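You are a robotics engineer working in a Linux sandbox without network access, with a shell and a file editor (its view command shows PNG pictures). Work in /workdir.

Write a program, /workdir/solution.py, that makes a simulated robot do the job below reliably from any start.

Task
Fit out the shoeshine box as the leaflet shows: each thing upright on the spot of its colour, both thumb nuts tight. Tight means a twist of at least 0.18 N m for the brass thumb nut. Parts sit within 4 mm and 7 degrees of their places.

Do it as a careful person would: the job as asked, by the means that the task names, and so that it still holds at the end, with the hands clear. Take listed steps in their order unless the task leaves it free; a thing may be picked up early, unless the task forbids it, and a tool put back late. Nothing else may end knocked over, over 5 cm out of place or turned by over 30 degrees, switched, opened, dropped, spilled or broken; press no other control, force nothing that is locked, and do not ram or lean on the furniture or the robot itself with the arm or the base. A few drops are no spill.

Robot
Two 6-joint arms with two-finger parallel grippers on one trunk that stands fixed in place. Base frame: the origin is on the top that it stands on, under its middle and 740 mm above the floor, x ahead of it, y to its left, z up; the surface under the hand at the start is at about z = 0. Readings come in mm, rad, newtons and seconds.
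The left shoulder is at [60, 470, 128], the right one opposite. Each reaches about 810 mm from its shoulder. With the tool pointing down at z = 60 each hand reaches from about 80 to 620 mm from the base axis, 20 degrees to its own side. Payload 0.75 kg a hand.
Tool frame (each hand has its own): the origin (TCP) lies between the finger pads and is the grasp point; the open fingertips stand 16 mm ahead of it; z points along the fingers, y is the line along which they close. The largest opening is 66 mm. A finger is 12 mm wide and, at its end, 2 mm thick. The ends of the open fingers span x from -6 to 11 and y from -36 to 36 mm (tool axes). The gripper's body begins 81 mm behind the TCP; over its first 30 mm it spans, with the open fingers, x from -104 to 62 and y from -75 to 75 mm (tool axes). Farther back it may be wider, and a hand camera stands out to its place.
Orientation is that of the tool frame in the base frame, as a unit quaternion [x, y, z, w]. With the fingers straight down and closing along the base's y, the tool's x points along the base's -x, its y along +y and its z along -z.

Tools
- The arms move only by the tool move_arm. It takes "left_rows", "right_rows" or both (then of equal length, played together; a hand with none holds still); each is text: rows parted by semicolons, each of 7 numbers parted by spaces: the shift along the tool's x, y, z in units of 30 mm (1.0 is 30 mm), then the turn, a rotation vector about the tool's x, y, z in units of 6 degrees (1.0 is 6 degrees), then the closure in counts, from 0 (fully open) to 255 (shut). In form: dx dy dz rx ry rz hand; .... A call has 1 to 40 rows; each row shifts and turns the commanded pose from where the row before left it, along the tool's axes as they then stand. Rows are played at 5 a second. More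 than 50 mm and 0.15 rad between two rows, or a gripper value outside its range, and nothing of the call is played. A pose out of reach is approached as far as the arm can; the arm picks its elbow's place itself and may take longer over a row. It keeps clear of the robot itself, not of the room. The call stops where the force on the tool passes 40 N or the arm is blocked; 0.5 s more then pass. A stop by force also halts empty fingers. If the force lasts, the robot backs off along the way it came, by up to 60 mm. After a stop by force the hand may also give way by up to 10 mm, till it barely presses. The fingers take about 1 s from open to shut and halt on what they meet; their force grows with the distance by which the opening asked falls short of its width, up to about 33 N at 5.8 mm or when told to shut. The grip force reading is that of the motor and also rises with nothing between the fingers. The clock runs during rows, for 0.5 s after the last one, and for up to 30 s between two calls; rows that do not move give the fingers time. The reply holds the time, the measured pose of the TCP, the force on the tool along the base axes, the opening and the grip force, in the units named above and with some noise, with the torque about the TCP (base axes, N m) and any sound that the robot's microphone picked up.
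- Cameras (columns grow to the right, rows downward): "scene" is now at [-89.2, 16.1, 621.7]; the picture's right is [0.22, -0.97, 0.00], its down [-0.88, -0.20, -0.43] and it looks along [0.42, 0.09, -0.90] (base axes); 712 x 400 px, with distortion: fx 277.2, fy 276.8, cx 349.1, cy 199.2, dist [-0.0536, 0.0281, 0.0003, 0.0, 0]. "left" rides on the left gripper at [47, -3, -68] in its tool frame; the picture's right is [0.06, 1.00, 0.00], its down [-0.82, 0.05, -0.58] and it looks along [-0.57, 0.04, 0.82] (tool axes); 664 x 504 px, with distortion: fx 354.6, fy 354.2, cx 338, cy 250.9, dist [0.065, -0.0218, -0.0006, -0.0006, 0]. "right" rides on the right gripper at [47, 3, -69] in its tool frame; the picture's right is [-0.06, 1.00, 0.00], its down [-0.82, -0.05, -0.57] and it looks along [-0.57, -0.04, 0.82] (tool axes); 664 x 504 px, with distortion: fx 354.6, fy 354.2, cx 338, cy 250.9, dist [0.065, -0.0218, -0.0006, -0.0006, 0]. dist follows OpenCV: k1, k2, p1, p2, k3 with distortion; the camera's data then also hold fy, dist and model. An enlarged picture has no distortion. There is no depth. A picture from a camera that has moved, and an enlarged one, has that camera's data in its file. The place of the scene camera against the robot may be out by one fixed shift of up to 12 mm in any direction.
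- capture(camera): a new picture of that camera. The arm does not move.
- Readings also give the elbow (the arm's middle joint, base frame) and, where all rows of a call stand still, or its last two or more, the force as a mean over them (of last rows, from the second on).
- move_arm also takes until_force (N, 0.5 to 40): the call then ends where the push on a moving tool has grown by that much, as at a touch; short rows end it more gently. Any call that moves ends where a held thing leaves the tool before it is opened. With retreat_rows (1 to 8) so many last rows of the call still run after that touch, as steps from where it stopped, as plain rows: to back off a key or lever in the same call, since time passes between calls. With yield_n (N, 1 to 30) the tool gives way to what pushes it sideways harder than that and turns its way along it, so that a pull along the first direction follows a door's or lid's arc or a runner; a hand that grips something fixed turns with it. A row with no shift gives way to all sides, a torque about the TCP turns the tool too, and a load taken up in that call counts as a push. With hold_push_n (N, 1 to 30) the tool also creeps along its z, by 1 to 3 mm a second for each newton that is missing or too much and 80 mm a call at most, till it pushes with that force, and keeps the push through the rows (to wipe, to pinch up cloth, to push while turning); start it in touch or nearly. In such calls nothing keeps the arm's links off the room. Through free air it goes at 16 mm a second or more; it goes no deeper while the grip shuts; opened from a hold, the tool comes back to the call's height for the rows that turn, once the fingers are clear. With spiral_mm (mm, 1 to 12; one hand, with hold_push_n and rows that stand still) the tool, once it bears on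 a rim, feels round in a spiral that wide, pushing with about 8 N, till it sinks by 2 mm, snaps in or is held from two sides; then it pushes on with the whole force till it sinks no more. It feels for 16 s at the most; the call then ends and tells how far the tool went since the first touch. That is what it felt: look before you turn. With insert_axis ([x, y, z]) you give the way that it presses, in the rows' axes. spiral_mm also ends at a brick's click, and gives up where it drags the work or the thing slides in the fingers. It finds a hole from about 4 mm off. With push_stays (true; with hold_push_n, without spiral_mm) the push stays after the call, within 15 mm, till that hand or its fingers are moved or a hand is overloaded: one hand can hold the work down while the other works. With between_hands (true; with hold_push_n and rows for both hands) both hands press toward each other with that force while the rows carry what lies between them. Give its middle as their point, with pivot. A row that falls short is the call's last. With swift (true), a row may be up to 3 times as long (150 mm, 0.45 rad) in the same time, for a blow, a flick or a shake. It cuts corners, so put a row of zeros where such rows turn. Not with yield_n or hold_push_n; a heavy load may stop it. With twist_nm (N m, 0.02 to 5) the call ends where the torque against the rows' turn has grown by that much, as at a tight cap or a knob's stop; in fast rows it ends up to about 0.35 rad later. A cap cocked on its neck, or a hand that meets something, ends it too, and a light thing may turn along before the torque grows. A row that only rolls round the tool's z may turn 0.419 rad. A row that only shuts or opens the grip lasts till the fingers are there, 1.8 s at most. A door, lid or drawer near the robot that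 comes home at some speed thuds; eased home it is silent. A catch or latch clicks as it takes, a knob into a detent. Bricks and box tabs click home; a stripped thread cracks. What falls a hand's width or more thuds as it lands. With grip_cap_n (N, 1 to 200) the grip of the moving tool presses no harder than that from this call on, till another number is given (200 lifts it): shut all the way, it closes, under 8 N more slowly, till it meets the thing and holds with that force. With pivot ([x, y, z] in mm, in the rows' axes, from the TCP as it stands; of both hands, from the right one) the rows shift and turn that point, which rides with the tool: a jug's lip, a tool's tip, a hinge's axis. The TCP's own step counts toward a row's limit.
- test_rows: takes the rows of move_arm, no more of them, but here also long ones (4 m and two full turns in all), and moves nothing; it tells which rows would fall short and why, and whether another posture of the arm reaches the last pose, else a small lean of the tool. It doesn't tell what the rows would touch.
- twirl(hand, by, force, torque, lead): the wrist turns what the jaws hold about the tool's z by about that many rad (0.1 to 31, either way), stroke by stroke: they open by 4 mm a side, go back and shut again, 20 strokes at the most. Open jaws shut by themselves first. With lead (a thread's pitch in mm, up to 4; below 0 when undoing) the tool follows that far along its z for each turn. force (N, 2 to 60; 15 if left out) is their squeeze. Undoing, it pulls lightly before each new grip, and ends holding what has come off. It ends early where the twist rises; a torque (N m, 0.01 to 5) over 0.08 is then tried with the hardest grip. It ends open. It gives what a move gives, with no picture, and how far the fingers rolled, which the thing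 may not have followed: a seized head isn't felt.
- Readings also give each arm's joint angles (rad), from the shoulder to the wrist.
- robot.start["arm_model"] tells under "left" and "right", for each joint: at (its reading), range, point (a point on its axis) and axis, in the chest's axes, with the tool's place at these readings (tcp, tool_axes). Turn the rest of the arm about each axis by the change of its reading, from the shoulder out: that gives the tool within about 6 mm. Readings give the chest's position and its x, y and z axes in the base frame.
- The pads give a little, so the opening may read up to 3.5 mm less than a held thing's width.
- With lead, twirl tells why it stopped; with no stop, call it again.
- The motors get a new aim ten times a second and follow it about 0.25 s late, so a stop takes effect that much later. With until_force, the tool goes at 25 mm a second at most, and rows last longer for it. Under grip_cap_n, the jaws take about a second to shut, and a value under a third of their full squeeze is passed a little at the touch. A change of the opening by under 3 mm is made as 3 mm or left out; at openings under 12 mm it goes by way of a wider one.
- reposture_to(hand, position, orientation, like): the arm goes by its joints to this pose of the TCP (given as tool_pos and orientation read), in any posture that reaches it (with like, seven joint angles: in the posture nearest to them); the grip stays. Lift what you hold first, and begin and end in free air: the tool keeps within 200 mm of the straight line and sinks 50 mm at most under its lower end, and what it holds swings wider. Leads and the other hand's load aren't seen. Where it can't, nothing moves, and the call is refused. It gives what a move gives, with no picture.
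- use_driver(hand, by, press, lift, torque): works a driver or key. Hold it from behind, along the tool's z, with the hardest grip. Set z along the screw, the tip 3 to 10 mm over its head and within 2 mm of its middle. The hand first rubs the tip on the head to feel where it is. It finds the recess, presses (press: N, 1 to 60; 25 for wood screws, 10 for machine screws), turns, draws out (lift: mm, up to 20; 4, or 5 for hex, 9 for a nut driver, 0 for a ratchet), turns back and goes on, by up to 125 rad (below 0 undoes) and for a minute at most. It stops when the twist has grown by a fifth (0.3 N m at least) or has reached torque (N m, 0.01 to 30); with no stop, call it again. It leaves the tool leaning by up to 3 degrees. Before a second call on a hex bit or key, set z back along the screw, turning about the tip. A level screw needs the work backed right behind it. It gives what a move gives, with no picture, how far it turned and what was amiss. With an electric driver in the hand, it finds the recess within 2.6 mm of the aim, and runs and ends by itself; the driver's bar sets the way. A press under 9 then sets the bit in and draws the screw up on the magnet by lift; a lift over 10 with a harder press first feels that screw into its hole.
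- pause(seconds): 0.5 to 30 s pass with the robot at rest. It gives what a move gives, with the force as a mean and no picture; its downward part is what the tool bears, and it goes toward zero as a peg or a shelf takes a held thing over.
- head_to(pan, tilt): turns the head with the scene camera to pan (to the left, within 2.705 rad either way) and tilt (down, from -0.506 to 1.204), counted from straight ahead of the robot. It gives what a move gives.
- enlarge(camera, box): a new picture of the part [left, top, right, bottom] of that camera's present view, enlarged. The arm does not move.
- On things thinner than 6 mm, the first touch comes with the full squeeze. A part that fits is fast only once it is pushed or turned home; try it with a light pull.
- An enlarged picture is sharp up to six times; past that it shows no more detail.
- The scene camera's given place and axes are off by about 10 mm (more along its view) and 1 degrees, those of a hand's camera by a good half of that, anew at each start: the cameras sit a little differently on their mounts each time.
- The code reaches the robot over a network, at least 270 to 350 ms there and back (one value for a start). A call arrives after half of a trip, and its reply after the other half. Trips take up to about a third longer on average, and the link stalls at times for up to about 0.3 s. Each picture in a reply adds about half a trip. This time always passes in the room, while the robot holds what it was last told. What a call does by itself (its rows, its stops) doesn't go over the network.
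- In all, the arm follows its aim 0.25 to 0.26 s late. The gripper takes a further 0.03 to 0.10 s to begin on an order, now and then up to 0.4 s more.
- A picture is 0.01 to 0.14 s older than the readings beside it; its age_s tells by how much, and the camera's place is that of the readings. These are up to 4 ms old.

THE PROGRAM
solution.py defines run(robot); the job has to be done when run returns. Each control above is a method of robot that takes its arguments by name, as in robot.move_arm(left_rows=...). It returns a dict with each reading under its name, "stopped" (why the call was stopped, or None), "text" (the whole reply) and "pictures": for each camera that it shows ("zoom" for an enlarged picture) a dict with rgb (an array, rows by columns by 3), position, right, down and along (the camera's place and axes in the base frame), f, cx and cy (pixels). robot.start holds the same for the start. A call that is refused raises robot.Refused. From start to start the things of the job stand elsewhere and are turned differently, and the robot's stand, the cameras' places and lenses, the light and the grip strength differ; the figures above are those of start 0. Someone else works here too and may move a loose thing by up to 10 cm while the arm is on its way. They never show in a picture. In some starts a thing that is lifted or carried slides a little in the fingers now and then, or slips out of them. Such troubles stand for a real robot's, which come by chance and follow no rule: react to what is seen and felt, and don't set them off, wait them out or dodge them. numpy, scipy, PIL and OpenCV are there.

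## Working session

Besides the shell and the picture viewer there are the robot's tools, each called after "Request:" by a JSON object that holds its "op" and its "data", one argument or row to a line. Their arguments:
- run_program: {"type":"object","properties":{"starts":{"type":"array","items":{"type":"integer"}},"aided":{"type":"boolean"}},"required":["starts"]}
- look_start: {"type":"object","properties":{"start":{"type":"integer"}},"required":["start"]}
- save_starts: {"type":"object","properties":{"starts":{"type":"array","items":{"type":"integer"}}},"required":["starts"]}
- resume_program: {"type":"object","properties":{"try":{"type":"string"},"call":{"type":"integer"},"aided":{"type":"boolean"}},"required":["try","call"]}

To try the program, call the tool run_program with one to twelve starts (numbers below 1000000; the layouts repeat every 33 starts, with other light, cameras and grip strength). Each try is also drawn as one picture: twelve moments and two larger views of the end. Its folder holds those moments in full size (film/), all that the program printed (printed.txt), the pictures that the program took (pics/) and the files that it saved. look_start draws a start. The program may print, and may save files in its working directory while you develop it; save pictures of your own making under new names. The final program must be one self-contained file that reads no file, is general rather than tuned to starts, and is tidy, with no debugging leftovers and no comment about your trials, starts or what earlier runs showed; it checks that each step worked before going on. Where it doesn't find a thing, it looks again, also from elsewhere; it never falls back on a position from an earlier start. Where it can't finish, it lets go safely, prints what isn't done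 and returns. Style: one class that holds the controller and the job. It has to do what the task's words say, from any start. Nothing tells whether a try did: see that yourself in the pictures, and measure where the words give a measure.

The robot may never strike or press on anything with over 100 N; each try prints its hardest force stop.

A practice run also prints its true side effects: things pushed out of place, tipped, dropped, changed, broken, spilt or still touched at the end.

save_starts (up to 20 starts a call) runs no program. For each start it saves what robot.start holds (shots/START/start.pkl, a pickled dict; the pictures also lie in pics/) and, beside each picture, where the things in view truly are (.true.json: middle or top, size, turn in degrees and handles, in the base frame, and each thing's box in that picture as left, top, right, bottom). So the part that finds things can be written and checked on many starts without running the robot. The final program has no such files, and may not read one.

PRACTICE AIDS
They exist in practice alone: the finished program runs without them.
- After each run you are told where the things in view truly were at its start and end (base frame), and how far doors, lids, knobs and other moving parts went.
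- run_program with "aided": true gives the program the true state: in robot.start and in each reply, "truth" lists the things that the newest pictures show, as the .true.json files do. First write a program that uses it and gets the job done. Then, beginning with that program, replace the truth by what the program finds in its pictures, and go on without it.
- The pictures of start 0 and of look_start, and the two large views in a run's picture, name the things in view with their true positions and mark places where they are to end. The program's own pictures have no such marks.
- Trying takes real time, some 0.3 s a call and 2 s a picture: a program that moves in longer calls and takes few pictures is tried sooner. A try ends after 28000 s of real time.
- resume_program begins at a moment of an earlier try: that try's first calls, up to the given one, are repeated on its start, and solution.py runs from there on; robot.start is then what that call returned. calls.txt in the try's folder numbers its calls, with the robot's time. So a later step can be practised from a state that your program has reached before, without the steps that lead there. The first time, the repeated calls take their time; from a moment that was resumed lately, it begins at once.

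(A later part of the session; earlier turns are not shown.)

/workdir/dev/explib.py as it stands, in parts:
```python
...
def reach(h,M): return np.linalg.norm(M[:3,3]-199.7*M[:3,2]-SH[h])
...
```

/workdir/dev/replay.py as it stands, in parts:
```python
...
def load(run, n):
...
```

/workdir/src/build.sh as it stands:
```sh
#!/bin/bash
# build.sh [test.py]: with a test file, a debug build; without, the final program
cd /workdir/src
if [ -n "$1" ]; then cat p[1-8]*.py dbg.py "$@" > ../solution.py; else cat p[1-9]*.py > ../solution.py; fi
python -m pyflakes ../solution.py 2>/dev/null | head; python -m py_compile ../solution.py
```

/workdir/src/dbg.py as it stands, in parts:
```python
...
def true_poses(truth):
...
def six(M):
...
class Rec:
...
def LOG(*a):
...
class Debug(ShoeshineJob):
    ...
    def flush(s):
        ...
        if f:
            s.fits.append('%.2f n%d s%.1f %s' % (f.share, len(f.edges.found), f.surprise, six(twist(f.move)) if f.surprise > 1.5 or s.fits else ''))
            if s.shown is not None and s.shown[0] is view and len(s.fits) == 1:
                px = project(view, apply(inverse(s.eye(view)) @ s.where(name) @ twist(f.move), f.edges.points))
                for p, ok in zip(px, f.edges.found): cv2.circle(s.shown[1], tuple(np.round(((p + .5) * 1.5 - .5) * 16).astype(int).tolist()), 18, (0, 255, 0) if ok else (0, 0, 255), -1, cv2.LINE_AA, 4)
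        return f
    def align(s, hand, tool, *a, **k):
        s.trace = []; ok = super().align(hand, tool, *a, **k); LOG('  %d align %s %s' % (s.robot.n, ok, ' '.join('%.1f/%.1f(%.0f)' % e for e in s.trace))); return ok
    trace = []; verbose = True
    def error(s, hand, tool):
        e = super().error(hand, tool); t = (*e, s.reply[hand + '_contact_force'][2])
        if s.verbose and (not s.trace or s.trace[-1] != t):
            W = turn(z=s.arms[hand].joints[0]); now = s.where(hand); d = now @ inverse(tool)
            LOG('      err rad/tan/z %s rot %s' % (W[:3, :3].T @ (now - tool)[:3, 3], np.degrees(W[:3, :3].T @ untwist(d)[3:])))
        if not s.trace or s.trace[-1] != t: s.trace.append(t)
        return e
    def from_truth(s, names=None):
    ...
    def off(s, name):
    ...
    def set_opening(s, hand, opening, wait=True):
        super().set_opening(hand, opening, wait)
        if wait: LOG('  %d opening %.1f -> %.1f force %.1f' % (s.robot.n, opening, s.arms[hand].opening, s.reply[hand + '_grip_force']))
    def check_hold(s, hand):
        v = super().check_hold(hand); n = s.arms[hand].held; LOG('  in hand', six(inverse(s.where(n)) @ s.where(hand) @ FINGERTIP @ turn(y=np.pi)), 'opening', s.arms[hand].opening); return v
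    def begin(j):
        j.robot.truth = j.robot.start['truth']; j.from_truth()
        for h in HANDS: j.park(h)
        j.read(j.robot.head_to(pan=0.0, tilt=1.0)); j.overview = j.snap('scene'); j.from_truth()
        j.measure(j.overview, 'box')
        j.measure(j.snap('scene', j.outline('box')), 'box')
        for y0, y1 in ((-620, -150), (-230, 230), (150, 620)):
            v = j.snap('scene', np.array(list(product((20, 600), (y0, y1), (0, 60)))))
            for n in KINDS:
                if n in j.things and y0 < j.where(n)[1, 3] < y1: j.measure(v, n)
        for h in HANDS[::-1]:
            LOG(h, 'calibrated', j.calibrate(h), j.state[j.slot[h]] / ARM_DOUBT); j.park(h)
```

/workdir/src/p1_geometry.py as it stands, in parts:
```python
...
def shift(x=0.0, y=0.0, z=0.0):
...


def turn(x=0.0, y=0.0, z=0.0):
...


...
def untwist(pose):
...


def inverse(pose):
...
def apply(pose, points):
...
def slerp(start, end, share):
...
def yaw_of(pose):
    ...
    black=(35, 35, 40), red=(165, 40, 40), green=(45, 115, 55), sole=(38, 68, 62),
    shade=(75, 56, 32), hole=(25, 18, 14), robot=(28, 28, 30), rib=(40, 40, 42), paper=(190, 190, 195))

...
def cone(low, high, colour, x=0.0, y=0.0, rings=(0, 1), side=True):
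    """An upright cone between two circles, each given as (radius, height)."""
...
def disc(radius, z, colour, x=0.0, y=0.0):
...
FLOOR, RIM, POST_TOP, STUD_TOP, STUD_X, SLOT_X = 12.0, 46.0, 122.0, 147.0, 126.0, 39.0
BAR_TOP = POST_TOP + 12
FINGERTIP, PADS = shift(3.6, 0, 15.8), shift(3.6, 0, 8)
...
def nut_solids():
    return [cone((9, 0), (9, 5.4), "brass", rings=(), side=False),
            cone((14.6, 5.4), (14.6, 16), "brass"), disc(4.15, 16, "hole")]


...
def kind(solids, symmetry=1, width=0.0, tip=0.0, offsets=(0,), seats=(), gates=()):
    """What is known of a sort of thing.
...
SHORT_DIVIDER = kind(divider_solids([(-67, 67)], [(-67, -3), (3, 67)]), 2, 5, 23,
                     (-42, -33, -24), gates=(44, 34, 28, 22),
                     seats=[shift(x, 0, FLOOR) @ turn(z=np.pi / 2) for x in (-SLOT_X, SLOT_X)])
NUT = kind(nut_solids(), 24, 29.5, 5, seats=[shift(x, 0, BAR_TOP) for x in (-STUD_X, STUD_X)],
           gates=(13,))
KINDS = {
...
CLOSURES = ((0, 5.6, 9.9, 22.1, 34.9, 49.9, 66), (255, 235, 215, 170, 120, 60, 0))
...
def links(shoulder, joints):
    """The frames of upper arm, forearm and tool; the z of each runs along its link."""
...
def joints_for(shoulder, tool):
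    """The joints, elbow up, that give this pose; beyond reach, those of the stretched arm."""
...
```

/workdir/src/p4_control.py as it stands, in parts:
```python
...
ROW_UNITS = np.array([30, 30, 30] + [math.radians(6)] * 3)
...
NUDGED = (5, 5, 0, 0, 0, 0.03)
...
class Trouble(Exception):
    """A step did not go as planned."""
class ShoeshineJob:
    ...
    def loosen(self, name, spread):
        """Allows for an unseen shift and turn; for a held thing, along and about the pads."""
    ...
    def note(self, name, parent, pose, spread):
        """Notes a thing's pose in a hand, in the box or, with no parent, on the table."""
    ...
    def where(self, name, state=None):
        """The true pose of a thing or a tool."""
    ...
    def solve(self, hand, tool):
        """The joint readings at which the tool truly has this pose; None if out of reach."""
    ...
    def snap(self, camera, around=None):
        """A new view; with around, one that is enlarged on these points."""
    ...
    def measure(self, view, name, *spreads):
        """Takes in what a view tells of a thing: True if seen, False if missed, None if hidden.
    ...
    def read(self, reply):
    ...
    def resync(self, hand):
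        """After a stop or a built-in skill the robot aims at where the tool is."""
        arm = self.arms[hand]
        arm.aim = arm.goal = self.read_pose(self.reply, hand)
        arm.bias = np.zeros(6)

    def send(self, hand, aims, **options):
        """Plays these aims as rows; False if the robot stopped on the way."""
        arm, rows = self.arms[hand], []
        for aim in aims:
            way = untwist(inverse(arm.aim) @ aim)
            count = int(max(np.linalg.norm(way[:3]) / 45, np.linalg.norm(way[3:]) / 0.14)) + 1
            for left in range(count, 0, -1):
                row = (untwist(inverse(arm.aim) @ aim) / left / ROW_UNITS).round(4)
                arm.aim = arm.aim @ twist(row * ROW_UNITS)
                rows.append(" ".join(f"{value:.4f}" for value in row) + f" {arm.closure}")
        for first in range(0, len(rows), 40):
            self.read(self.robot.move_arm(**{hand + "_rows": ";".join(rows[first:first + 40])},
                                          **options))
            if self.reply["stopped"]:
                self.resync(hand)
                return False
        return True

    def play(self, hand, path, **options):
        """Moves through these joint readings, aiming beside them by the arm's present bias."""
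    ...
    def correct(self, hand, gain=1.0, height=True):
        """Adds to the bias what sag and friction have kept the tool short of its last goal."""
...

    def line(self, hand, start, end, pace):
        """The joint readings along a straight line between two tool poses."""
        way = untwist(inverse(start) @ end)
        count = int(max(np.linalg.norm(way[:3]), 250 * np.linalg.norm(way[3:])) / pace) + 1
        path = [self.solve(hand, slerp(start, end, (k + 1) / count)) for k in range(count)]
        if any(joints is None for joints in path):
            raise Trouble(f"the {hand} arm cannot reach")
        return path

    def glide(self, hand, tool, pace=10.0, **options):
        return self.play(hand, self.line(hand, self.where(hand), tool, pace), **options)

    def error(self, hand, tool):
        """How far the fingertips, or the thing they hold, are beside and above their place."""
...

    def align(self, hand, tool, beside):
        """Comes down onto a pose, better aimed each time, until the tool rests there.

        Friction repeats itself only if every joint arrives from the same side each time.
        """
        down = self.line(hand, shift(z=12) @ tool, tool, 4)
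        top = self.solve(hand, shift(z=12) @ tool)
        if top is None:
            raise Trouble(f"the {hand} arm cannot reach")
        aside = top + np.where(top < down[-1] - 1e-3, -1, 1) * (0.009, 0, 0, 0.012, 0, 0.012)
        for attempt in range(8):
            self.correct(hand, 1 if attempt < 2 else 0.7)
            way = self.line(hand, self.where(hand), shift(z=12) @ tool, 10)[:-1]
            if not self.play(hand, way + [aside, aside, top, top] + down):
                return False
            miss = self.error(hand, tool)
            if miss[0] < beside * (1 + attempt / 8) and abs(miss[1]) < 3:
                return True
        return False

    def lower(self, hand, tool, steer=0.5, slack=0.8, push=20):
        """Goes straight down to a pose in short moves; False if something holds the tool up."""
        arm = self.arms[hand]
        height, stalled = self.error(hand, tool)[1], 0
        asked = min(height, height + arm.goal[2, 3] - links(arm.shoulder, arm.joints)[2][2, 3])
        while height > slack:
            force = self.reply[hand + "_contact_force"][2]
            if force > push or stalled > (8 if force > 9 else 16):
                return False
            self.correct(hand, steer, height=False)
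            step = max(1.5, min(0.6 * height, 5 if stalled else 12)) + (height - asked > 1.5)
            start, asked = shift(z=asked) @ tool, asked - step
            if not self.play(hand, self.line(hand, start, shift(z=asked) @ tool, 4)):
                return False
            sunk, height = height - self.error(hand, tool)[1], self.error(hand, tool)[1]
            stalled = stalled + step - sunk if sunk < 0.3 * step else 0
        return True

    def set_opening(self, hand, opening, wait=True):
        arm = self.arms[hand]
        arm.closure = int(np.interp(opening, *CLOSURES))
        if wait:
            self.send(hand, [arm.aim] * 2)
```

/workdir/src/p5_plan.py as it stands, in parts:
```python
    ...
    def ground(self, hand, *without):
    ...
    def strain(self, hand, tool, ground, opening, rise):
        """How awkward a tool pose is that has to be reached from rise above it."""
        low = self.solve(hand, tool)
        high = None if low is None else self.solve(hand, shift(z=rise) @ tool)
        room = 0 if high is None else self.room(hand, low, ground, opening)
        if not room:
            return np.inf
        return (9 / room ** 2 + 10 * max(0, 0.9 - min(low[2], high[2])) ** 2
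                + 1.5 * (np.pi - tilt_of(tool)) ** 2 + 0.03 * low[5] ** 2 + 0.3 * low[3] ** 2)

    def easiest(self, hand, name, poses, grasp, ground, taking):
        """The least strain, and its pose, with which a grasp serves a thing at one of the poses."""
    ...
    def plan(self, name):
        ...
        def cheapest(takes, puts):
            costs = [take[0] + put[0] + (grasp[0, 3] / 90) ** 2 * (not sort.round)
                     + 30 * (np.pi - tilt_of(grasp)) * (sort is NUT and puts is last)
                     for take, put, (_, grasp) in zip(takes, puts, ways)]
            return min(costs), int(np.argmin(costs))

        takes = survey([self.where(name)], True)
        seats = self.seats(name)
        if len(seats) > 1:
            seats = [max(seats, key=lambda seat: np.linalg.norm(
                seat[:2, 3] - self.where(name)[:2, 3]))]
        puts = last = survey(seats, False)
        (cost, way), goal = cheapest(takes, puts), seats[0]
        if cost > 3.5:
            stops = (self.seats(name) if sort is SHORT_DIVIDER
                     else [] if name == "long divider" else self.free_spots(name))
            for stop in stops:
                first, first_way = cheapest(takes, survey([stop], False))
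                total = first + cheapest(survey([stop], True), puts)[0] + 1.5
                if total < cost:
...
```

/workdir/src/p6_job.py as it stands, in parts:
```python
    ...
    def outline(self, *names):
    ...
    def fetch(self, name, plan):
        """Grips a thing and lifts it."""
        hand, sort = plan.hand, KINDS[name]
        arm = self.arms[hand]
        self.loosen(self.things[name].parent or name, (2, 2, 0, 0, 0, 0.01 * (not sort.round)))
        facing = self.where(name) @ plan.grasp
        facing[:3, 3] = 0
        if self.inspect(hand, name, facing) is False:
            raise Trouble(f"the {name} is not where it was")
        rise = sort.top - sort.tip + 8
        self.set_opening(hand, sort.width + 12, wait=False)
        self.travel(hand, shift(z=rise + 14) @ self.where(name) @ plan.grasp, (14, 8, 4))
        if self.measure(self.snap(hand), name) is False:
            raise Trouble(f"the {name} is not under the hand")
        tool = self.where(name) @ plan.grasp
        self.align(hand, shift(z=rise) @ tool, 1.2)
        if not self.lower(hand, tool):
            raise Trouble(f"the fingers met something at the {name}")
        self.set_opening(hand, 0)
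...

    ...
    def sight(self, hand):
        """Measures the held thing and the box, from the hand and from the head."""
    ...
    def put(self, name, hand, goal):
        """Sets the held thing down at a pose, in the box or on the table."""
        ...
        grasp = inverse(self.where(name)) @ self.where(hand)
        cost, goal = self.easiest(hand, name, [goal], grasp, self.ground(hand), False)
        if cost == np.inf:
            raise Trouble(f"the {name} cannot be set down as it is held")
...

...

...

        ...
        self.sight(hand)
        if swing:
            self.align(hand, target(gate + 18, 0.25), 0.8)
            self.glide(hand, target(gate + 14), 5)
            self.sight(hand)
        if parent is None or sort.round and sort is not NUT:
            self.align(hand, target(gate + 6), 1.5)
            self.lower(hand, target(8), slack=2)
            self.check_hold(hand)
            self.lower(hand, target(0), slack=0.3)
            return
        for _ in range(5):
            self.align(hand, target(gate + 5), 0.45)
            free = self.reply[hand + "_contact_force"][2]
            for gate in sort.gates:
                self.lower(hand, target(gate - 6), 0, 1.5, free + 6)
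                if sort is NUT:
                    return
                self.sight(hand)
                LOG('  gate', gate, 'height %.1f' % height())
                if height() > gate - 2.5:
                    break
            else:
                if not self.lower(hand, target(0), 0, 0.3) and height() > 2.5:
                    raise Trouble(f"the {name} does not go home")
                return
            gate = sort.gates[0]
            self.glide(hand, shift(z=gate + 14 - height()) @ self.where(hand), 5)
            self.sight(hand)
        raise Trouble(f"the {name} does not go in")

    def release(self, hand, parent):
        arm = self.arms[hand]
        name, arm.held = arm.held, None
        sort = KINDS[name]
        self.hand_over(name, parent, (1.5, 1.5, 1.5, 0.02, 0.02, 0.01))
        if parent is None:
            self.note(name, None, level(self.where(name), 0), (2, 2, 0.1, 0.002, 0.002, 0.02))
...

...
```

```bash
cd /workdir/src; python - <<'E'
def sub(f,a,b,c=1):
    s=open(f).read(); assert a in s,(f,a); open(f,'w').write(s.replace(a,b,c))
sub('dbg.py','''    def begin(j):''','''    @classmethod
    def resume(cls, robot, run, n, overview=4):
        j = cls.__new__(cls); j.shown = None; d = pickle.load(open('/workdir/runs/%s/s%03d.pkl' % (run, n), 'rb'))
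        vars(j).update(d['job']); j.robot = Rec(robot); j.robot.n = n; j.robot.truth = d['truth']
        j.overview = SimpleNamespace(**pickle.load(open('/workdir/runs/%s/s%03d.pkl' % (run, overview), 'rb'))['view'])
        j.read(j.robot.pause(seconds=0.5)); return j
    def begin(j):''')
sub('p4_control.py','''    def set_opening(''','''    def shuffle(self, hand, tool, depth, sway=1.0):
        """Sinks slowly by depth while circling a little, so that a caught edge slips off."""
        waist = turn(z=self.arms[hand].joints[0])
        start, path = self.lead(hand, tool), []
        for k in range(1, 27):
            size = sway * min(1, k / 4, (26 - k) / 6)
            aside = apply(waist, (1.6 * size * math.cos(1.05 * k), 2.6 * size * math.sin(1.05 * k),
                                  start - depth * k / 26))
            path.append(self.solve(hand, shift(*(tool[:3, 3] + aside))
                                   @ turn(z=0.012 * size * math.sin(0.75 * k))
                                   @ shift(*-tool[:3, 3]) @ tool))
        return self.play(hand, [joints for joints in path if joints is not None])

    def lead(self, hand, tool):
        """How far above a pose the last goal lay."""
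        arm = self.arms[hand]
        return self.error(hand, tool)[1] + arm.goal[2, 3] - links(arm.shoulder, arm.joints)[2][2, 3]

    def set_opening(''')
sub('p4_control.py','''        arm = self.arms[hand]
        height, stalled = self.error(hand, tool)[1], 0
        asked = min(height, height + arm.goal[2, 3] - links(arm.shoulder, arm.joints)[2][2, 3])
''','''        height, stalled = self.error(hand, tool)[1], 0
        asked = min(height, self.lead(hand, tool))
''')
E
cat > t5.py <<'E'
def run(robot):
    j = Debug.resume(robot, '020_start3', 50); j.verbose = False; j.keep = False; hand = 'left'; name = 'long divider'
    seat = j.things and inverse(j.where('box')) @ j.where(name); seat = shift(z=FLOOR) @ turn(z=np.pi * round(yaw_of(seat) / np.pi))
    def target(h, x=0, y=0, yaw=0): return j.where('box') @ shift(x, y, h) @ turn(z=yaw) @ seat @ inverse(j.where(name)) @ j.where(hand)
    def ends(): return apply(inverse(j.where('box')) @ j.where(name), [(-115, 0, 0), (115, 0, 0)])
    j.sight(hand)
    for x, y, yaw, sway in [(0,0,0,1),(0,1.2,0,0),(0,1.2,0,1),(0,-1.2,0,0),(0,-1.2,0,1),(1,.6,.006,0),(1,.6,.006,1),(-1,-.6,.006,0),(-1,-.6,.006,1),(0,2,0,1),(0,-2,0,1),(0,0,-.014,1),(0,0,-.014,0),(0,2.5,0,1.5),(0,-2.5,0,1.5)]:
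        j.align(hand, target(34, x, y, yaw), 0.6); before = ends()
        j.shuffle(hand, target(34, x, y, yaw), 9, sway); f = j.reply[hand + '_contact_force']
        j.sight(hand); e = ends()
        LOG('TRIAL', (x, y, yaw), 'sway', sway, 'before', before.ravel().round(1), 'after', e.ravel().round(1), 'f', f, 'box', six(j.where('box')))
        j.glide(hand, shift(z=14) @ j.where(hand), 5); j.sight(hand)
E
./build.sh t5.py; sed -n '49,52p' ../runs/020_start3/calls.txt
```

```text
49 124.2 s capture
50 125.0 s enlarge
51 127.7 s move_arm
52 130.1 s move_arm
```

Request:
{"op": "resume_program", "data": {
  "try": "020_start3",
  "call": 50,
  "aided": true
}}

```text
start 3: the program ran to its end; ended at 468 s after 162 calls; force stops 0; side effects: shine long is still touched; picture: runs/022_start3/film.png
truly, at the start (base frame, mm): shoeshine box middle [331.0, 68.0, 74.0], turned -88.0 degrees; long divider middle [288.0, 337.0, 34.0], turned -99.0 degrees; short divider middle [219.0, 348.0, 34.0], turned -99.0 degrees; short divider middle [254.0, 342.0, 34.0], turned -99.0 degrees; blue cleaner bottle middle [423.0, -376.0, 48.0], turned 73.0 degrees; white whitener bottle middle [303.0, -281.0, 48.0], turned -113.0 degrees; yellow dauber brush middle [465.0, 13.0, 39.0], turned 104.0 degrees; black cream jar middle [388.0, -122.0, 28.0], turned -6.0 degrees; red cream jar middle [407.0, -213.0, 28.0], turned 94.0 degrees; green cream jar middle [78.0, -162.0, 28.0], turned 141.0 degrees; bridge bar middle [105.0, 245.0, 12.0], turned 106.0 degrees; green footrest middle [382.0, 349.0, 11.0], turned 98.0 degrees; brass thumb nut middle [469.0, -114.0, 8.0], turned 164.0 degrees; brass thumb nut middle [510.0, -211.0, 8.0], turned -108.0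 degrees; wooden divider holder middle [254.0, 342.0, 13.0], turned -99.0 degrees; leaflet middle [619.0, 91.0, 133.0], turned -91.0 degrees
truly, at the end (base frame, mm): shoeshine box middle [327.0, 76.0, 74.0], turned -87.0 degrees; long divider middle [325.0, 76.0, 67.0], turned -87.0 degrees; short divider middle [216.0, 349.0, 34.0], turned -99.0 degrees; short divider middle [251.0, 343.0, 34.0], turned -99.0 degrees; blue cleaner bottle middle [423.0, -376.0, 48.0], turned 73.0 degrees; white whitener bottle middle [303.0, -281.0, 48.0], turned -113.0 degrees; yellow dauber brush middle [465.0, 13.0, 39.0], turned 104.0 degrees; black cream jar middle [388.0, -122.0, 28.0], turned -6.0 degrees; red cream jar middle [407.0, -213.0, 28.0], turned 94.0 degrees; green cream jar middle [78.0, -162.0, 28.0], turned 141.0 degrees; bridge bar middle [105.0, 245.0, 12.0], turned 106.0 degrees; green footrest middle [382.0, 349.0, 11.0], turned 98.0 degrees; brass thumb nut middle [469.0, -114.0, 8.0], turned 164.0 degrees; brass thumb nut middle [510.0, -211.0, 8.0], turned -108.0 degrees; wooden divider holder middle [250.0, 343.0, 13.0], turned -99.0 degrees; leaflet middle [619.0, 91.0, 133.0], turned -91.0 degrees
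```

```bash
cd /workdir; ls runs | tail -1; grep -E "TRIAL|STOP" runs/022*/log.txt | sed 's/  */ /g'
```

```text
022_start3
TRIAL (0, 0, 0) sway 1 before [-114.8 0.5 46.7 115.2 -0. 46.9] after [-115.6 -0.3 34.5 114.4 -0.1 33.6] f [-3.3, 3.2, 1.3] box [330.2 68.2 -0.1 | -0.4 0.1 -88.3]
TRIAL (0, 1.2, 0) sway 0 before [-114.7 0.8 47.6 115.3 1.4 47.4] after [-114.2 2.7 42.6 115.8 2.9 45. ] f [1.5, -0.9, 1.9] box [329.1 69.5 -0.1 | -0.4 0.1 -88.2]
TRIAL (0, 1.2, 0) sway 1 before [-115. 1.7 47.6 115. 1.9 47.6] after [-114.2 -0. 34.4 115.8 0. 35.8] f [0.1, 0.4, 2.7] box [329.1 70.5 -0.1 | -0.4 0.1 -88.2]
TRIAL (0, -1.2, 0) sway 0 before [-114.9 -1.4 45.3 115.1 -0.5 46.2] after [-114.1 0.1 39.7 115.9 0.8 43.8] f [0.7, -0.3, 2.0] box [328.3 71.2 -0.1 | -0.4 0.1 -88.0]
TRIAL (0, -1.2, 0) sway 1 before [-115.1 -1.2 45.9 114.9 -1.3 45.5] after [-114.2 -0.2 35.7 115.8 -0.3 37.8] f [-0.1, 0.8, 2.5] box [328.1 71.6 -0.1 | -0.4 0.1 -87.9]
TRIAL (1, 0.6, 0.006) sway 0 before [-113.7 0.6 48.6 116.3 1.5 48.6] after [-114.1 1.4 40.9 115.9 3. 44. ] f [-0.1, 1.2, 3.2] box [327.6 71.0 -0.1 | -0.4 0.1 -87.7]
TRIAL (1, 0.6, 0.006) sway 1 before [-113.5 -0.4 46.6 116.5 2.1 47.1] after [-114.2 -0.5 34.5 115.8 0.2 34.8] f [0.7, 0.7, 1.2] box [327.9 70.1 -0.1 | -0.4 0.1 -87.5]
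TRIAL (-1, -0.6, 0.006) sway 0 before [-116.9 -0.6 47.3 113.1 1.3 47.3] after [-114.1 0.4 38.3 115.9 2.7 42.7] f [-0.1, 1.6, 4.2] box [327.5 72.2 -0.1 | -0.4 0.1 -87.4]
TRIAL (-1, -0.6, 0.006) sway 1 before [-116.3 -1.4 47.1 113.7 0.6 47.5] after [-114.3 -0.4 35.5 115.7 0.5 36.9] f [-1.0, 3.3, 1.6] box [327.5 73.9 -0.1 | -0.4 0.1 -87.3]
TRIAL (0, 2, 0) sway 1 before [-114.5 1.8 46.3 115.5 2.2 46.5] after [-114.1 0.8 39.4 115.9 4. 42.9] f [0.4, 1.1, 5.6] box [327.3 74.1 -0.1 | -0.4 0.1 -87.2]
TRIAL (0, -2, 0) sway 1 before [-114.7 -2.4 47.7 115.3 -1.8 48.9] after [-114.2 -0.4 39.2 115.8 -1. 42.4] f [0.6, 0.1, 2.7] box [327.3 74.4 -0.1 | -0.4 0.1 -87.2]
TRIAL (0, 0, -0.014) sway 1 before [-114.7 1.3 47.1 115.2 -2.3 46.5] after [-114.4 -0.1 34.6 115.6 -0.4 34.9] f [-0.8, 1.5, 1.2] box [327.3 74.5 -0.1 | -0.4 0.1 -87.2]
TRIAL (0, 0, -0.014) sway 0 before [-114.7 1.1 45.5 115.2 -2. 45.3] after [-114.7 2.7 42.6 115.3 -0.7 40. ] f [4.0, -4.9, 5.0] box [326.8 74.9 -0.1 | -0.4 0.1 -87.1]
TRIAL (0, 2.5, 0) sway 1.5 before [-114.7 2.2 46.8 115.3 1.9 48.1] after [-114.3 0.4 34.9 115.7 0.5 34.5] f [-1.2, 1.8, 1.1] box [326.8 75.3 -0.1 | -0.4 0.1 -87.1]
TRIAL (0, -2.5, 0) sway 1.5 before [-114.7 -2.2 48. 115.3 -2.2 47.4] after [-114.3 -0.5 39.5 115.7 -1.7 41.6] f [1.1, 0.8, 1.7] box [326.9 75.4 -0.1 | -0.4 0.1 -87.1]
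```

```bash
cd /workdir/src; python - <<'E'
def sub(f,a,b,c=1):
    s=open(f).read(); assert a in s,(f,a); open(f,'w').write(s.replace(a,b,c))
def between(f,a,b,new):
    s=open(f).read(); i=s.index(a); k=s.index(b,i); open(f,'w').write(s[:i]+new+s[k:])
between('p4_control.py','    def align(','    def lower(','''    def lead(self, hand, tool):
        """How far above a pose the last goal lay."""
        arm = self.arms[hand]
        return self.error(hand, tool)[1] + arm.goal[2, 3] - links(arm.shoulder, arm.joints)[2][2, 3]

    def circling(self, hand, tool, height, sway=1.0, pace=0.35):
        """A path down onto a pose in small circles, which undo friction in joints and contacts."""
        waist, count = turn(z=self.arms[hand].joints[0]), max(12, int(height / pace))
        path = []
        for k in range(1, count + 1):
            size, left = sway * min(1, k / 3, (count - k) / 7), count - k
            aside = apply(waist, (1.6 * size * math.cos(1.05 * left),
                                  2.6 * size * math.sin(1.05 * left), height * left / count))
            path.append(self.reach(hand, shift(*tool[:3, 3] + aside)
                                   @ turn(z=0.012 * size * math.sin(0.75 * left))
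                                   @ shift(*-tool[:3, 3]) @ tool))
        return path

    def shuffle(self, hand, tool, sway=1.0, pace=0.35):
        return self.play(hand, self.circling(hand, tool, self.lead(hand, tool), sway, pace))

    def align(self, hand, tool, beside):
        """Comes down onto a pose, better aimed each time, until the tool rests there."""
        for attempt in range(6):
            self.correct(hand, 1 if attempt < 2 else 0.6)
            way = self.line(hand, self.where(hand), shift(z=8) @ tool, 10)
            if not self.play(hand, way + self.circling(hand, tool, 8, pace=0.65)):
                raise Trouble(f"the {hand} hand was stopped: {self.reply['stopped']}")
            miss = self.error(hand, tool)
            if miss[0] < beside * (1 + attempt / 5) and abs(miss[1]) < 2.5:
                break
        self.correct(hand, 0.5)

''')
between('p4_control.py','    def shuffle(self, hand, tool, depth','    def set_opening(','')
between('p4_control.py','    def line(','    def glide(','''    def reach(self, hand, tool):
        joints = self.solve(hand, tool)
        if joints is None:
            raise Trouble(f"the {hand} arm cannot reach")
        return joints

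    def line(self, hand, start, end, pace):
        """The joint readings along a straight line between two tool poses."""
        way = untwist(inverse(start) @ end)
        count = int(max(np.linalg.norm(way[:3]), 250 * np.linalg.norm(way[3:])) / pace) + 1
        return [self.reach(hand, slerp(start, end, (k + 1) / count)) for k in range(count)]

''')
sub('p5_plan.py','''        return (9 / room ** 2 + 10 * max(0, 0.9 - min(low[2], high[2])) ** 2
''','''        cramped = max(0, 190 - math.dist(tool[:2, 3], self.arms[hand].shoulder[:2]),
                      115 - math.hypot(*tool[:2, 3]))
        return (9 / room ** 2 + (cramped / 8) ** 2 + 10 * max(0, 0.9 - min(low[2], high[2])) ** 2
''')
sub('p1_geometry.py','gates=(44, 34, 28, 22)','gates=(44, 31, 22)')
sub('p1_geometry.py','''NUT = kind(nut_solids(), 24, 29.5, 5, seats=[shift(x, 0, BAR_TOP) for x in (-STUD_X, STUD_X)],
           gates=(13,))''','''NUT = kind(nut_solids(), 24, 29.5, 4, (-3.3,), [shift(x, 0, BAR_TOP) for x in (-STUD_X, STUD_X)],
           (13,))''')
sub('p1_geometry.py','cone((14.6, 5.4), (14.6, 16), "brass"), disc(4.15, 16, "hole")','cone((14.8, 5.4), (14.8, 16), "brass"), disc(4.15, 16, "bore")')
sub('p1_geometry.py','''    shade=(75, 56, 32), hole=(25, 18, 14), robot=(28, 28, 30), rib=(40, 40, 42), paper=(190, 190, 195))''','''    shade=(75, 56, 32), hole=(25, 18, 14), bore=(150, 112, 25), robot=(28, 28, 30),
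    rib=(40, 40, 42), paper=(190, 190, 195))''')
sub('p6_job.py','''        if self.measure(self.snap(hand), name) is False:
            raise Trouble(f"the {name} is not under the hand")''','''        self.loosen(name, (0.7, 0.7, 0.3, 0, 0, 0.003 * (not sort.round)))
        if self.measure(self.snap(hand), name, NUDGED) is False:
            raise Trouble(f"the {name} is not under the hand")''')
between('p6_job.py','        if swing:\n','    def release(','''        if parent is None or sort.round and sort is not NUT:
            self.align(hand, target(gate + 6), 1.5)
            self.lower(hand, target(8), slack=2)
            self.check_hold(hand)
            self.lower(hand, target(0), slack=0.3)
            return
        self.align(hand, target(gate + 7 + 20 * swing, 0.55 * swing), 0.8)
        if swing:
            self.glide(hand, target(gate + 7), 5)
        for attempt in range(5):
            self.sight(hand)
            if sort is NUT:
                self.shuffle(hand, target(gate - 3))
                return
            for gate in sort.gates:
                self.shuffle(hand, target(gate - 6), 1 + 0.15 * attempt)
                self.sight(hand)
                LOG('  gate', gate, 'height %.1f' % height(), self.reply[hand + '_contact_force'])
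                if height() > gate - 2:
                    break
            else:
                self.shuffle(hand, target(2), 0.7, 1)
                if not self.lower(hand, target(0), 0, 0.3) and height() > 2.5:
                    raise Trouble(f"the {name} does not go home")
                return
            gate = sort.gates[0]
            self.glide(hand, shift(z=gate + 14 - height()) @ self.where(hand), 5)
            self.sight(hand)
            self.align(hand, target(gate + 7), 0.8)
        raise Trouble(f"the {name} does not go in")

''')
sub('dbg.py','verbose = True','verbose = False')
sub('dbg.py',"s.trace = []; ok = super().align(hand, tool, *a, **k); LOG('  %d align %s %s' % (s.robot.n, ok, ","s.trace = []; ok = super().align(hand, tool, *a, **k); LOG('  %d align %s' % (s.robot.n, ")
E
cat > t5.py <<'E'
def run(robot):
    j = Debug.resume(robot, '020_start2', 394); name = 'nut 1'; j.done.append('bar')
    def tru(tag):
        j.snap('scene', j.outline('box')); b = [t for t in j.robot.truth if 'box' in t['name']][0]
        LOG('TRUE', tag, [(t['centre'], t.get('yaw'), t.get('tilt')) for t in j.robot.truth if 'nut' in t['name'] and t['centre'][2] > 50], 'stud', apply(true_poses([b])['box'], seat).round(1), 'hand', six(inverse(j.where('box') @ shift(*seat)) @ j.where(hand)), j.reply[hand + '_contact_force'], j.reply[hand + '_moment'], 'q6 %.2f' % j.arms[hand].joints[5])
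    plan = j.plan(name); hand = plan.hand; seat = (inverse(j.where('box')) @ plan.goal)[:3, 3]
    j.fetch(name, plan); j.put(name, hand, plan.goal); tru('placed')
    for k in range(8):
        j.read(j.robot.twirl(hand=hand, by=5 if k < 2 else 12, force=15, torque=0.25, lead=1.25)); j.resync(hand); tru('twirl %d' % k); j.snap(hand)
        if j.reply['stopped']: break
    j.flush()
E
./build.sh t5.py; sed -n '394,397p' ../runs/020_start2/calls.txt; ls ../runs/020_start2/s39*
```

```text
394 830.2 s move_arm
395 830.5 s capture
396 837.5 s move_arm
397 837.8 s capture
../runs/020_start2/s395.pkl
../runs/020_start2/s397.pkl
../runs/020_start2/s399.pkl
```

```bash
cd /workdir/src; sed -i "s/'020_start2', 394/'020_start2', 395/" t5.py; ./build.sh t5.py
```

```text
(no output)
```

Request:
{"op": "resume_program", "data": {
  "try": "020_start2",
  "call": 395,
  "aided": true
}}

```text
start 2: the program crashed; ended at 862 s after 15 calls; force stops 0; side effects: shine nut0 is still touched; picture: runs/023_start2/film.png
truly, at the start (base frame, mm): shoeshine box middle [385.0, 55.0, 74.0], turned -80.0 degrees; long divider middle [314.0, 349.0, 34.0], turned -74.0 degrees; short divider middle [247.0, 330.0, 34.0], turned -74.0 degrees; short divider middle [281.0, 339.0, 34.0], turned -74.0 degrees; blue cleaner bottle middle [122.0, -158.0, 48.0], turned -90.0 degrees; white whitener bottle middle [356.0, -337.0, 48.0], turned 99.0 degrees; yellow dauber brush middle [461.0, -219.0, 39.0], turned 177.0 degrees; black cream jar middle [234.0, -260.0, 28.0], turned -53.0 degrees; red cream jar middle [431.0, -359.0, 28.0], turned 109.0 degrees; green cream jar middle [184.0, -385.0, 28.0], turned -28.0 degrees; bridge bar middle [207.0, 52.0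, 12.0], turned -77.0 degrees; green footrest middle [439.0, 355.0, 11.0], turned -118.0 degrees; brass thumb nut middle [112.0, -77.0, 8.0], turned -154.0 degrees; brass thumb nut middle [251.0, -153.0, 8.0], turned -119.0 degrees; leaflet middle [636.0, -8.0, 133.0], turned -90.0 degrees; wooden divider holder middle [281.0, 339.0, 13.0], turned -74.0 degrees
truly, at the end (base frame, mm): shoeshine box middle [385.0, 55.0, 74.0], turned -80.0 degrees; long divider middle [385.0, 54.0, 33.0], turned -80.0 degrees; short divider middle [392.0, 16.0, 33.0], turned 10.0 degrees; short divider middle [378.0, 93.0, 33.0], turned 10.0 degrees; blue cleaner bottle middle [404.0, 139.0, 59.0], turned 70.0 degrees; white whitener bottle middle [420.0, 61.0, 59.0], turned 130.0 degrees; yellow dauber brush middle [433.0, -16.0, 50.0], turned -8.0 degrees; black cream jar middle [234.0, -260.0, 28.0], turned -53.0 degrees; red cream jar middle [350.0, 47.0, 39.0], turned 150.0 degrees; green cream jar middle [363.0, -30.0, 39.0], turned -81.0 degrees; bridge bar middle [384.0, 54.0, 134.0], turned -80.0 degrees; green footrest middle [439.0, 355.0, 11.0], turned -118.0 degrees; brass thumb nut middle [111.0, -73.0, 25.0], turned -148.0 degrees; brass thumb nut middle [251.0, -153.0, 8.0], turned -119.0 degrees; wooden divider holder middle [270.0, 339.0, 13.0], turned -74.0 degrees
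Traceback (most recent call last):
  File "solution.py", line 1372, in run
    j.fetch(name, plan); j.put(name, hand, plan.goal); tru('placed')
                         ~~~~~^^^^^^^^^^^^^^^^^^^^^^^
  File "solution.py", line 1188, in put
    raise Trouble(f"the {name} cannot be set down as it is held")
<run_path>.Trouble: the nut 1 cannot be set down as it is held
```

```bash
cd /workdir; ls runs | tail -1; cat runs/023*/log.txt | grep -v "sees box: True" | sed 's/  */ /g' | cut -c1-260
```

```text
023_start2
== 396 PLAN nut 1 left cost 2.5 direct True grasp [0.1 0.3 19.8 | -109.6 142.8 0.0]
 398 left sees nut 1: True 0.85 n59 s1.7 [0.9 0.2 0.5 | 0.0 -0.1 -0.0] OFF -0.7 -0.4 0.1
 400 left sees nut 1: True 0.88 n76 s1.6 [-0.1 -0.4 0.6 | 0.0 -0.0 -0.0] // 0.90 n76 s1.6 [-0.1 -0.4 0.6 | 0.0 -0.0 -0.0] OFF -0.7 -0.0 0.5
 403 align 3.5/-0.6(1) 1.1/-3.0(0) 0.5/-2.0(0)
 407 lower True 0.5/18.0(0) 1.3/10.3(0) 1.9/6.4(2) 1.5/2.6(1) 1.3/-3.2(1) f [-0.2, 8.0, 0.6]
 408 opening 0.0 -> 26.9 force 28.3
 410 left sees nut 1: True 0.90 n99 s0.8 // 0.90 n99 s0.3 [0.2 0.2 -0.6 | -0.7 0.0 -0.0] // 0.40 n59 s3.2 [0.4 12.0 -11.0 | 13.7 -0.3 -0.0] OFF -1.0 -0.2 0.1
 in hand [-1.8 -4.5 1.3 | 0.8 -0.1 75.1] opening 26.9
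```

```bash
cd /workdir/src; python - <<'E'
def sub(f,a,b,c=1):
    s=open(f).read(); assert a in s,(f,a); open(f,'w').write(s.replace(a,b,c))
sub('p6_job.py','''        cost, goal = self.easiest(hand, name, [goal], grasp, self.ground(hand), False)
''','''        cost, goal = self.easiest(hand, name, [goal], shift(z=4) @ grasp, self.ground(hand), False)
''')
sub('p5_plan.py','''        if len(seats) > 1:
            seats = [max(seats, key=lambda seat: np.linalg.norm(
                seat[:2, 3] - self.where(name)[:2, 3]))]
''','''        seats = [(max if sort is NUT else min)(seats, key=lambda seat: seat[1, 3])]
''')
E
./build.sh t5.py
```

```text
(no output)
```

Request:
{"op": "resume_program", "data": {
  "try": "020_start2",
  "call": 395,
  "aided": true
}}

```text
start 2: the program ran to its end; ended at 1202 s after 42 calls; force stops 0; side effects: shine bridge is still touched; picture: runs/024_start2/film.png
truly, at the start (base frame, mm): shoeshine box middle [385.0, 55.0, 74.0], turned -80.0 degrees; long divider middle [314.0, 349.0, 34.0], turned -74.0 degrees; short divider middle [247.0, 330.0, 34.0], turned -74.0 degrees; short divider middle [281.0, 339.0, 34.0], turned -74.0 degrees; blue cleaner bottle middle [122.0, -158.0, 48.0], turned -90.0 degrees; white whitener bottle middle [356.0, -337.0, 48.0], turned 99.0 degrees; yellow dauber brush middle [461.0, -219.0, 39.0], turned 177.0 degrees; black cream jar middle [234.0, -260.0, 28.0], turned -53.0 degrees; red cream jar middle [431.0, -359.0, 28.0], turned 109.0 degrees; green cream jar middle [184.0, -385.0, 28.0], turned -28.0 degrees; bridge bar middle [207.0, 52.0, 12.0], turned -77.0 degrees; green footrest middle [439.0, 355.0, 11.0], turned -118.0 degrees; brass thumb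 nut middle [112.0, -77.0, 8.0], turned -154.0 degrees; brass thumb nut middle [251.0, -153.0, 8.0], turned -119.0 degrees; leaflet middle [636.0, -8.0, 133.0], turned -90.0 degrees; wooden divider holder middle [281.0, 339.0, 13.0], turned -74.0 degrees
truly, at the end (base frame, mm): shoeshine box middle [391.0, 72.0, 74.0], turned -78.0 degrees; long divider middle [392.0, 71.0, 33.0], turned -78.0 degrees; short divider middle [400.0, 33.0, 33.0], turned 12.0 degrees; short divider middle [385.0, 110.0, 33.0], turned 12.0 degrees; blue cleaner bottle middle [410.0, 155.0, 59.0], turned 72.0 degrees; white whitener bottle middle [427.0, 78.0, 59.0], turned 131.0 degrees; yellow dauber brush middle [442.0, 1.0, 50.0], turned -8.0 degrees; black cream jar middle [234.0, -260.0, 28.0], turned -53.0 degrees; red cream jar middle [358.0, 63.0, 39.0], turned 151.0 degrees; green cream jar middle [372.0, -14.0, 39.0], turned -80.0 degrees; bridge bar middle [392.0, 73.0, 134.0], turned -78.0 degrees; green footrest middle [439.0, 355.0, 11.0], turned -118.0 degrees; brass thumb nut middle [366.0, 195.0, 142.0], turned -2.0 degrees; brass thumb nut middle [251.0, -153.0, 8.0], turned -119.0 degrees; wooden divider holder middle [270.0, 339.0, 13.0], turned -74.0 degrees; leaflet middle [636.0, -8.0, 133.0], turned -90.0 degrees
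```

```bash
cd /workdir; ls runs | tail -1; cat runs/024*/log.txt | grep -v "sees box: True" | sed 's/  */ /g' | cut -c1-260 | tail -n +8
```

```text
024_start2
 in hand [-2.0 -5.5 3.9 | 0.5 -0.1 74.8] opening 26.9
 413 left sees nut 1: True 0.86 n90 s0.4 // 0.85 n88 s0.1 [0.0 0.1 -0.2 | 0.1 -0.1 -0.0] // 0.86 n88 s0.0 [0.0 0.2 -0.2 | 0.1 -0.1 0.0] OFF -1.7 0.4 1.2
 in hand [-2.0 -5.6 4.0 | 0.5 -0.0 74.8] opening 26.9
 418 align 1.2/3.6(1) 1.2/4.6(1) 0.6/3.4(2) 0.7/2.2(2)
 419 left sees nut 1: True 0.87 n89 s0.1 // 0.88 n88 s0.1 [-0.0 0.0 -0.1 | 0.1 0.0 -0.0] // 0.86 n87 s0.1 [-0.0 -0.0 -0.0 | 0.1 0.1 0.0] OFF -2.1 0.3 1.1
 in hand [-2.0 -5.5 4.0 | 0.4 0.0 74.8] opening 26.9
TRUE placed [([362.0, 179.0, 149.0], -118.0, 0)] stud [363.1 179.1 134. ] hand [-3.3 -1.6 28.5 | 45.9 -173.6 -0.0] [-0.6, 1.6, 7.3] [0.15, 0.23, -0.04] q6 0.04
423 twirl None fingers rolled: 4.992 / strokes: 3
TRUE twirl 0 [([362.0, 179.0, 149.0], -25.0, 0)] stud [363.1 179.1 134. ] hand [0.5 1.5 27.5 | -140.8 -111.1 -0.3] [1.0, -1.0, 1.8] [0.15, 0.1, -0.01] q6 2.36
426 twirl None fingers rolled: 4.992 / strokes: 4
TRUE twirl 1 [([361.0, 180.0, 148.0], 56.0, 0)] stud [360. 179.7 134. ] hand [-0.7 -1.7 27.1 | 46.2 173.9 0.7] [-1.7, 1.9, -0.5] [-0.01, 0.04, 0.01] q6 1.08
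429 twirl None fingers rolled: 10.996 / strokes: 5
TRUE twirl 2 [([367.0, 180.0, 145.0], 141.0, 0)] stud [367.3 180.4 134. ] hand [-3.6 0.9 19.0 | -153.0 -93.1 0.4] [3.3, -3.6, 2.3] [0.09, 0.13, -0.03] q6 2.61
432 twirl None fingers rolled: 9.425 / strokes: 4
TRUE twirl 3 [([365.0, 180.0, 143.0], -44.0, 0)] stud [364.1 180.1 134. ] hand [-1.7 -2.9 21.7 | -157.3 -85.6 0.4] [3.8, -4.2, 0.4] [0.08, -0.02, 0.0] q6 2.69
435 twirl STOP the grip shut on nothing fingers rolled: 4.485 / strokes: 4 / stopped: the grip shut on nothing
TRUE twirl 4 [([366.0, 195.0, 142.0], -2.0, 0)] stud [364.8 195.2 134. ] hand [5.1 -6.5 16.3 | -175.1 40.0 -2.0] [-0.7, -1.3, 3.8] [0.06, 0.02, 0.03] q6 -2.14
```

```bash
cd /workdir/src; python - <<'E'
def sub(f,a,b,c=1):
    s=open(f).read(); assert a in s,(f,a); open(f,'w').write(s.replace(a,b,c))
def between(f,a,b,new):
    s=open(f).read(); i=s.index(a); k=s.index(b,i) if b else len(s); open(f,'w').write(s[:i]+new+s[k:])
sub('p4_control.py','''            count = int(max(np.linalg.norm(way[:3]) / 45, np.linalg.norm(way[3:]) / 0.14)) + 1
            for left in range(count, 0, -1):
                row = (untwist(inverse(arm.aim) @ aim) / left / ROW_UNITS).round(4)
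''','''            rolls = np.abs(way / ROW_UNITS)[:5].max() < 2e-4
            count = int(max(np.linalg.norm(way[:3]) / 45,
                            np.linalg.norm(way[3:]) / (0.41 if rolls else 0.14))) + 1
            for left in range(count, 0, -1):
                row = (untwist(inverse(arm.aim) @ aim) / left / ROW_UNITS).round(4)
                row[:5] *= not rolls
''')
sub('p4_control.py','''    def set_opening(self, hand, opening, wait=True):
        arm = self.arms[hand]
        arm.closure = int(np.interp(opening, *CLOSURES))
        if wait:
            self.send(hand, [arm.aim] * 2)
''','''    def spin(self, hand, angle, pace=0.4, **options):
        """Turns the last joint alone by this angle; False if the turn was stopped."""
        arm, count = self.arms[hand], math.ceil(abs(angle) / pace)
        arm.goal = arm.goal @ turn(z=angle)
        return self.send(hand, [arm.aim @ turn(z=angle * (k + 1) / count) for k in range(count)],
                         **options)

    def set_opening(self, hand, opening, wait=True, force=200):
        arm = self.arms[hand]
        arm.closure = int(np.interp(opening, *CLOSURES))
        if wait:
            self.send(hand, [arm.aim] * 2, grip_cap_n=force)
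''')
sub('p6_job.py','self.shuffle(hand, target(gate - 3))','self.shuffle(hand, target(gate - 7))')
E
cat > t5.py <<'E'
def run(robot):
    j = Debug.resume(robot, '020_start2', 395); name = 'nut 1'; j.done.append('bar')
    def say(tag):
        LOG('SAY', tag, 't %.0f' % j.reply['time'], 'hand', (inverse(j.where('box') @ shift(*seat)) @ j.where(hand))[:3, 3], 'f', j.reply[hand + '_contact_force'], 'm', j.reply[hand + '_moment'], 'q6 %.3f aim %.3f' % (arm.joints[5], joints_for(arm.shoulder, arm.aim)[5]), 'open', arm.opening, j.reply[hand + '_grip_force'])
    def tru(tag):
        b = [t for t in j.robot.truth if 'box' in t['name']][0]
        LOG('TRUE', tag, [(t['centre'], t.get('yaw')) for t in j.robot.truth if 'nut' in t['name'] and t['centre'][2] > 50], 'box', b['centre'], b['yaw'], 'est', (inverse(j.where('box') @ shift(*seat)) @ j.where(name))[:3, 3])
    plan = j.plan(name); hand = plan.hand; seat = (inverse(j.where('box')) @ plan.goal)[:3, 3]; arm = j.arms[hand]
    j.fetch(name, plan); j.put(name, hand, plan.goal); say('placed')
    height = (inverse(j.where('box') @ shift(*seat)) @ j.where(name))[2, 3]
    arm.held = None; j.note(name, 'box', shift(*seat) @ shift(z=height), (.3, .3, 1.5, .005, .005, .001))
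    def regrip(force):
        j.set_opening(hand, 44); j.resync(hand)
        j.spin(hand, -2.7 - arm.joints[5])
        j.loosen('box', (1, 1, 0, 0, 0, .005)); j.loosen(name, (0, 0, 1, 0, 0, 0))
        for v in (lambda: j.snap('scene', j.outline('box')), lambda: j.snap(hand)):
            v = v(); j.measure(v, 'box', NUDGED); j.measure(v, name)
        tru('look')
        top = apply(j.where(name), (0, 0, 6 + FINGERTIP[2, 3]))
        tool = shift(*top) @ turn(z=yaw_of(j.where(hand) @ turn(y=np.pi))) @ turn(y=np.pi)
        j.align(hand, tool, 1.5); say('aligned')
        j.set_opening(hand, 0, force=force); say('shut')
        return tool
    for k in range(9):
        tool = regrip(10)
        j.play(hand, [j.reach(hand, shift(z=-1.5) @ tool)])
        ok = j.spin(hand, 5.4, twist_nm=0.12); say('stroke %d %s' % (k, ok))
        j.things[name].pose = shift(z=-1.25 * (arm.joints[5] + 2.7) / 2 / np.pi) @ j.things[name].pose
        if not ok: break
    j.send(hand, [arm.aim] * 2); say('after')
    regrip(200)
    for k in range(14):
        j.spin(hand, 0.015 if k < 6 else 0.03); say('step')
        if abs(j.reply[hand + '_moment'][2]) > 0.45: break
    regrip(200)
    for k in range(8): j.spin(hand, -0.015); say('undo')
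    j.set_opening(hand, 44); j.snap('scene', j.outline('box')); tru('end')
    j.flush()
E
./build.sh t5.py
```

```text
(no output)
```

Request:
{"op": "resume_program", "data": {
  "try": "020_start2",
  "call": 395,
  "aided": true
}}

```text
start 2: the program crashed; ended at 903 s after 29 calls; force stops 0; side effects: none; picture: runs/025_start2/film.png
truly, at the start (base frame, mm): shoeshine box middle [385.0, 55.0, 74.0], turned -80.0 degrees; long divider middle [314.0, 349.0, 34.0], turned -74.0 degrees; short divider middle [247.0, 330.0, 34.0], turned -74.0 degrees; short divider middle [281.0, 339.0, 34.0], turned -74.0 degrees; blue cleaner bottle middle [122.0, -158.0, 48.0], turned -90.0 degrees; white whitener bottle middle [356.0, -337.0, 48.0], turned 99.0 degrees; yellow dauber brush middle [461.0, -219.0, 39.0], turned 177.0 degrees; black cream jar middle [234.0, -260.0, 28.0], turned -53.0 degrees; red cream jar middle [431.0, -359.0, 28.0], turned 109.0 degrees; green cream jar middle [184.0, -385.0, 28.0], turned -28.0 degrees; bridge bar middle [207.0, 52.0, 12.0], turned -77.0 degrees; green footrest middle [439.0, 355.0, 11.0], turned -118.0 degrees; brass thumb nut middle [112.0, -77.0, 8.0], turned -154.0 degrees; brass thumb nut middle [251.0, -153.0, 8.0], turned -119.0 degrees; leaflet middle [636.0, -8.0, 133.0], turned -90.0 degrees; wooden divider holder middle [281.0, 339.0, 13.0], turned -74.0 degrees
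truly, at the end (base frame, mm): shoeshine box middle [385.0, 55.0, 74.0], turned -80.0 degrees; long divider middle [385.0, 54.0, 33.0], turned -80.0 degrees; short divider middle [392.0, 16.0, 33.0], turned 10.0 degrees; short divider middle [378.0, 93.0, 33.0], turned 10.0 degrees; blue cleaner bottle middle [404.0, 139.0, 59.0], turned 70.0 degrees; white whitener bottle middle [420.0, 61.0, 59.0], turned 130.0 degrees; yellow dauber brush middle [433.0, -16.0, 50.0], turned -8.0 degrees; black cream jar middle [234.0, -260.0, 28.0], turned -53.0 degrees; red cream jar middle [350.0, 47.0, 39.0], turned 150.0 degrees; green cream jar middle [363.0, -30.0, 39.0], turned -81.0 degrees; bridge bar middle [384.0, 54.0, 134.0], turned -80.0 degrees; green footrest middle [439.0, 355.0, 11.0], turned -118.0 degrees; brass thumb nut middle [366.0, 171.0, 148.0], turned -143.0 degrees; brass thumb nut middle [251.0, -153.0, 8.0], turned -119.0 degrees; wooden divider holder middle [270.0, 339.0, 13.0], turned -74.0 degrees; leaflet middle [636.0, -8.0, 133.0], turned -90.0 degrees
Traceback (most recent call last):
  File "solution.py", line 1398, in run
    tool = regrip(10)
  File "solution.py", line 1395, in regrip
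    j.set_opening(hand, 0, force=force); say('shut')
    ~~~~~~~~~~~~~^^^^^^^^^^^^^^^^^^^^^^
TypeError: Debug.set_opening() got an unexpected keyword argument 'force'
```

```bash
cd /workdir; ls runs | tail -1; cat runs/025*/log.txt | grep -v "sees box: True" | sed -n '/SAY placed/,$p' | grep -vE "SAY aligned|opening|sees nut 1: True" | sed 's/  */ /g' | cut -c1-190
```

```text
025_start2
SAY placed t 890 hand [ 1.25 -0.93 33.74] f [-0.3, -0.6, 7.6] m [0.2, 0.14, 0.0] q6 0.041 aim 0.037 open 26.9 29.5
 421 scene sees nut 1: None OFF -5.5 8.3 7.8
 422 left sees nut 1: False 0.21 n107 s2.3 [0.2 -0.5 2.9 | 0.1 0.0 0.0] OFF -5.9 8.5 7.8
TRUE look [([366.0, 171.0, 148.0], -143.0)] box [385.0, 55.0, 74.0] -80.0 est [ 0. 0. 14.03]
 424 align 1.9/0.2(4) 0.8/-0.7(0)
```

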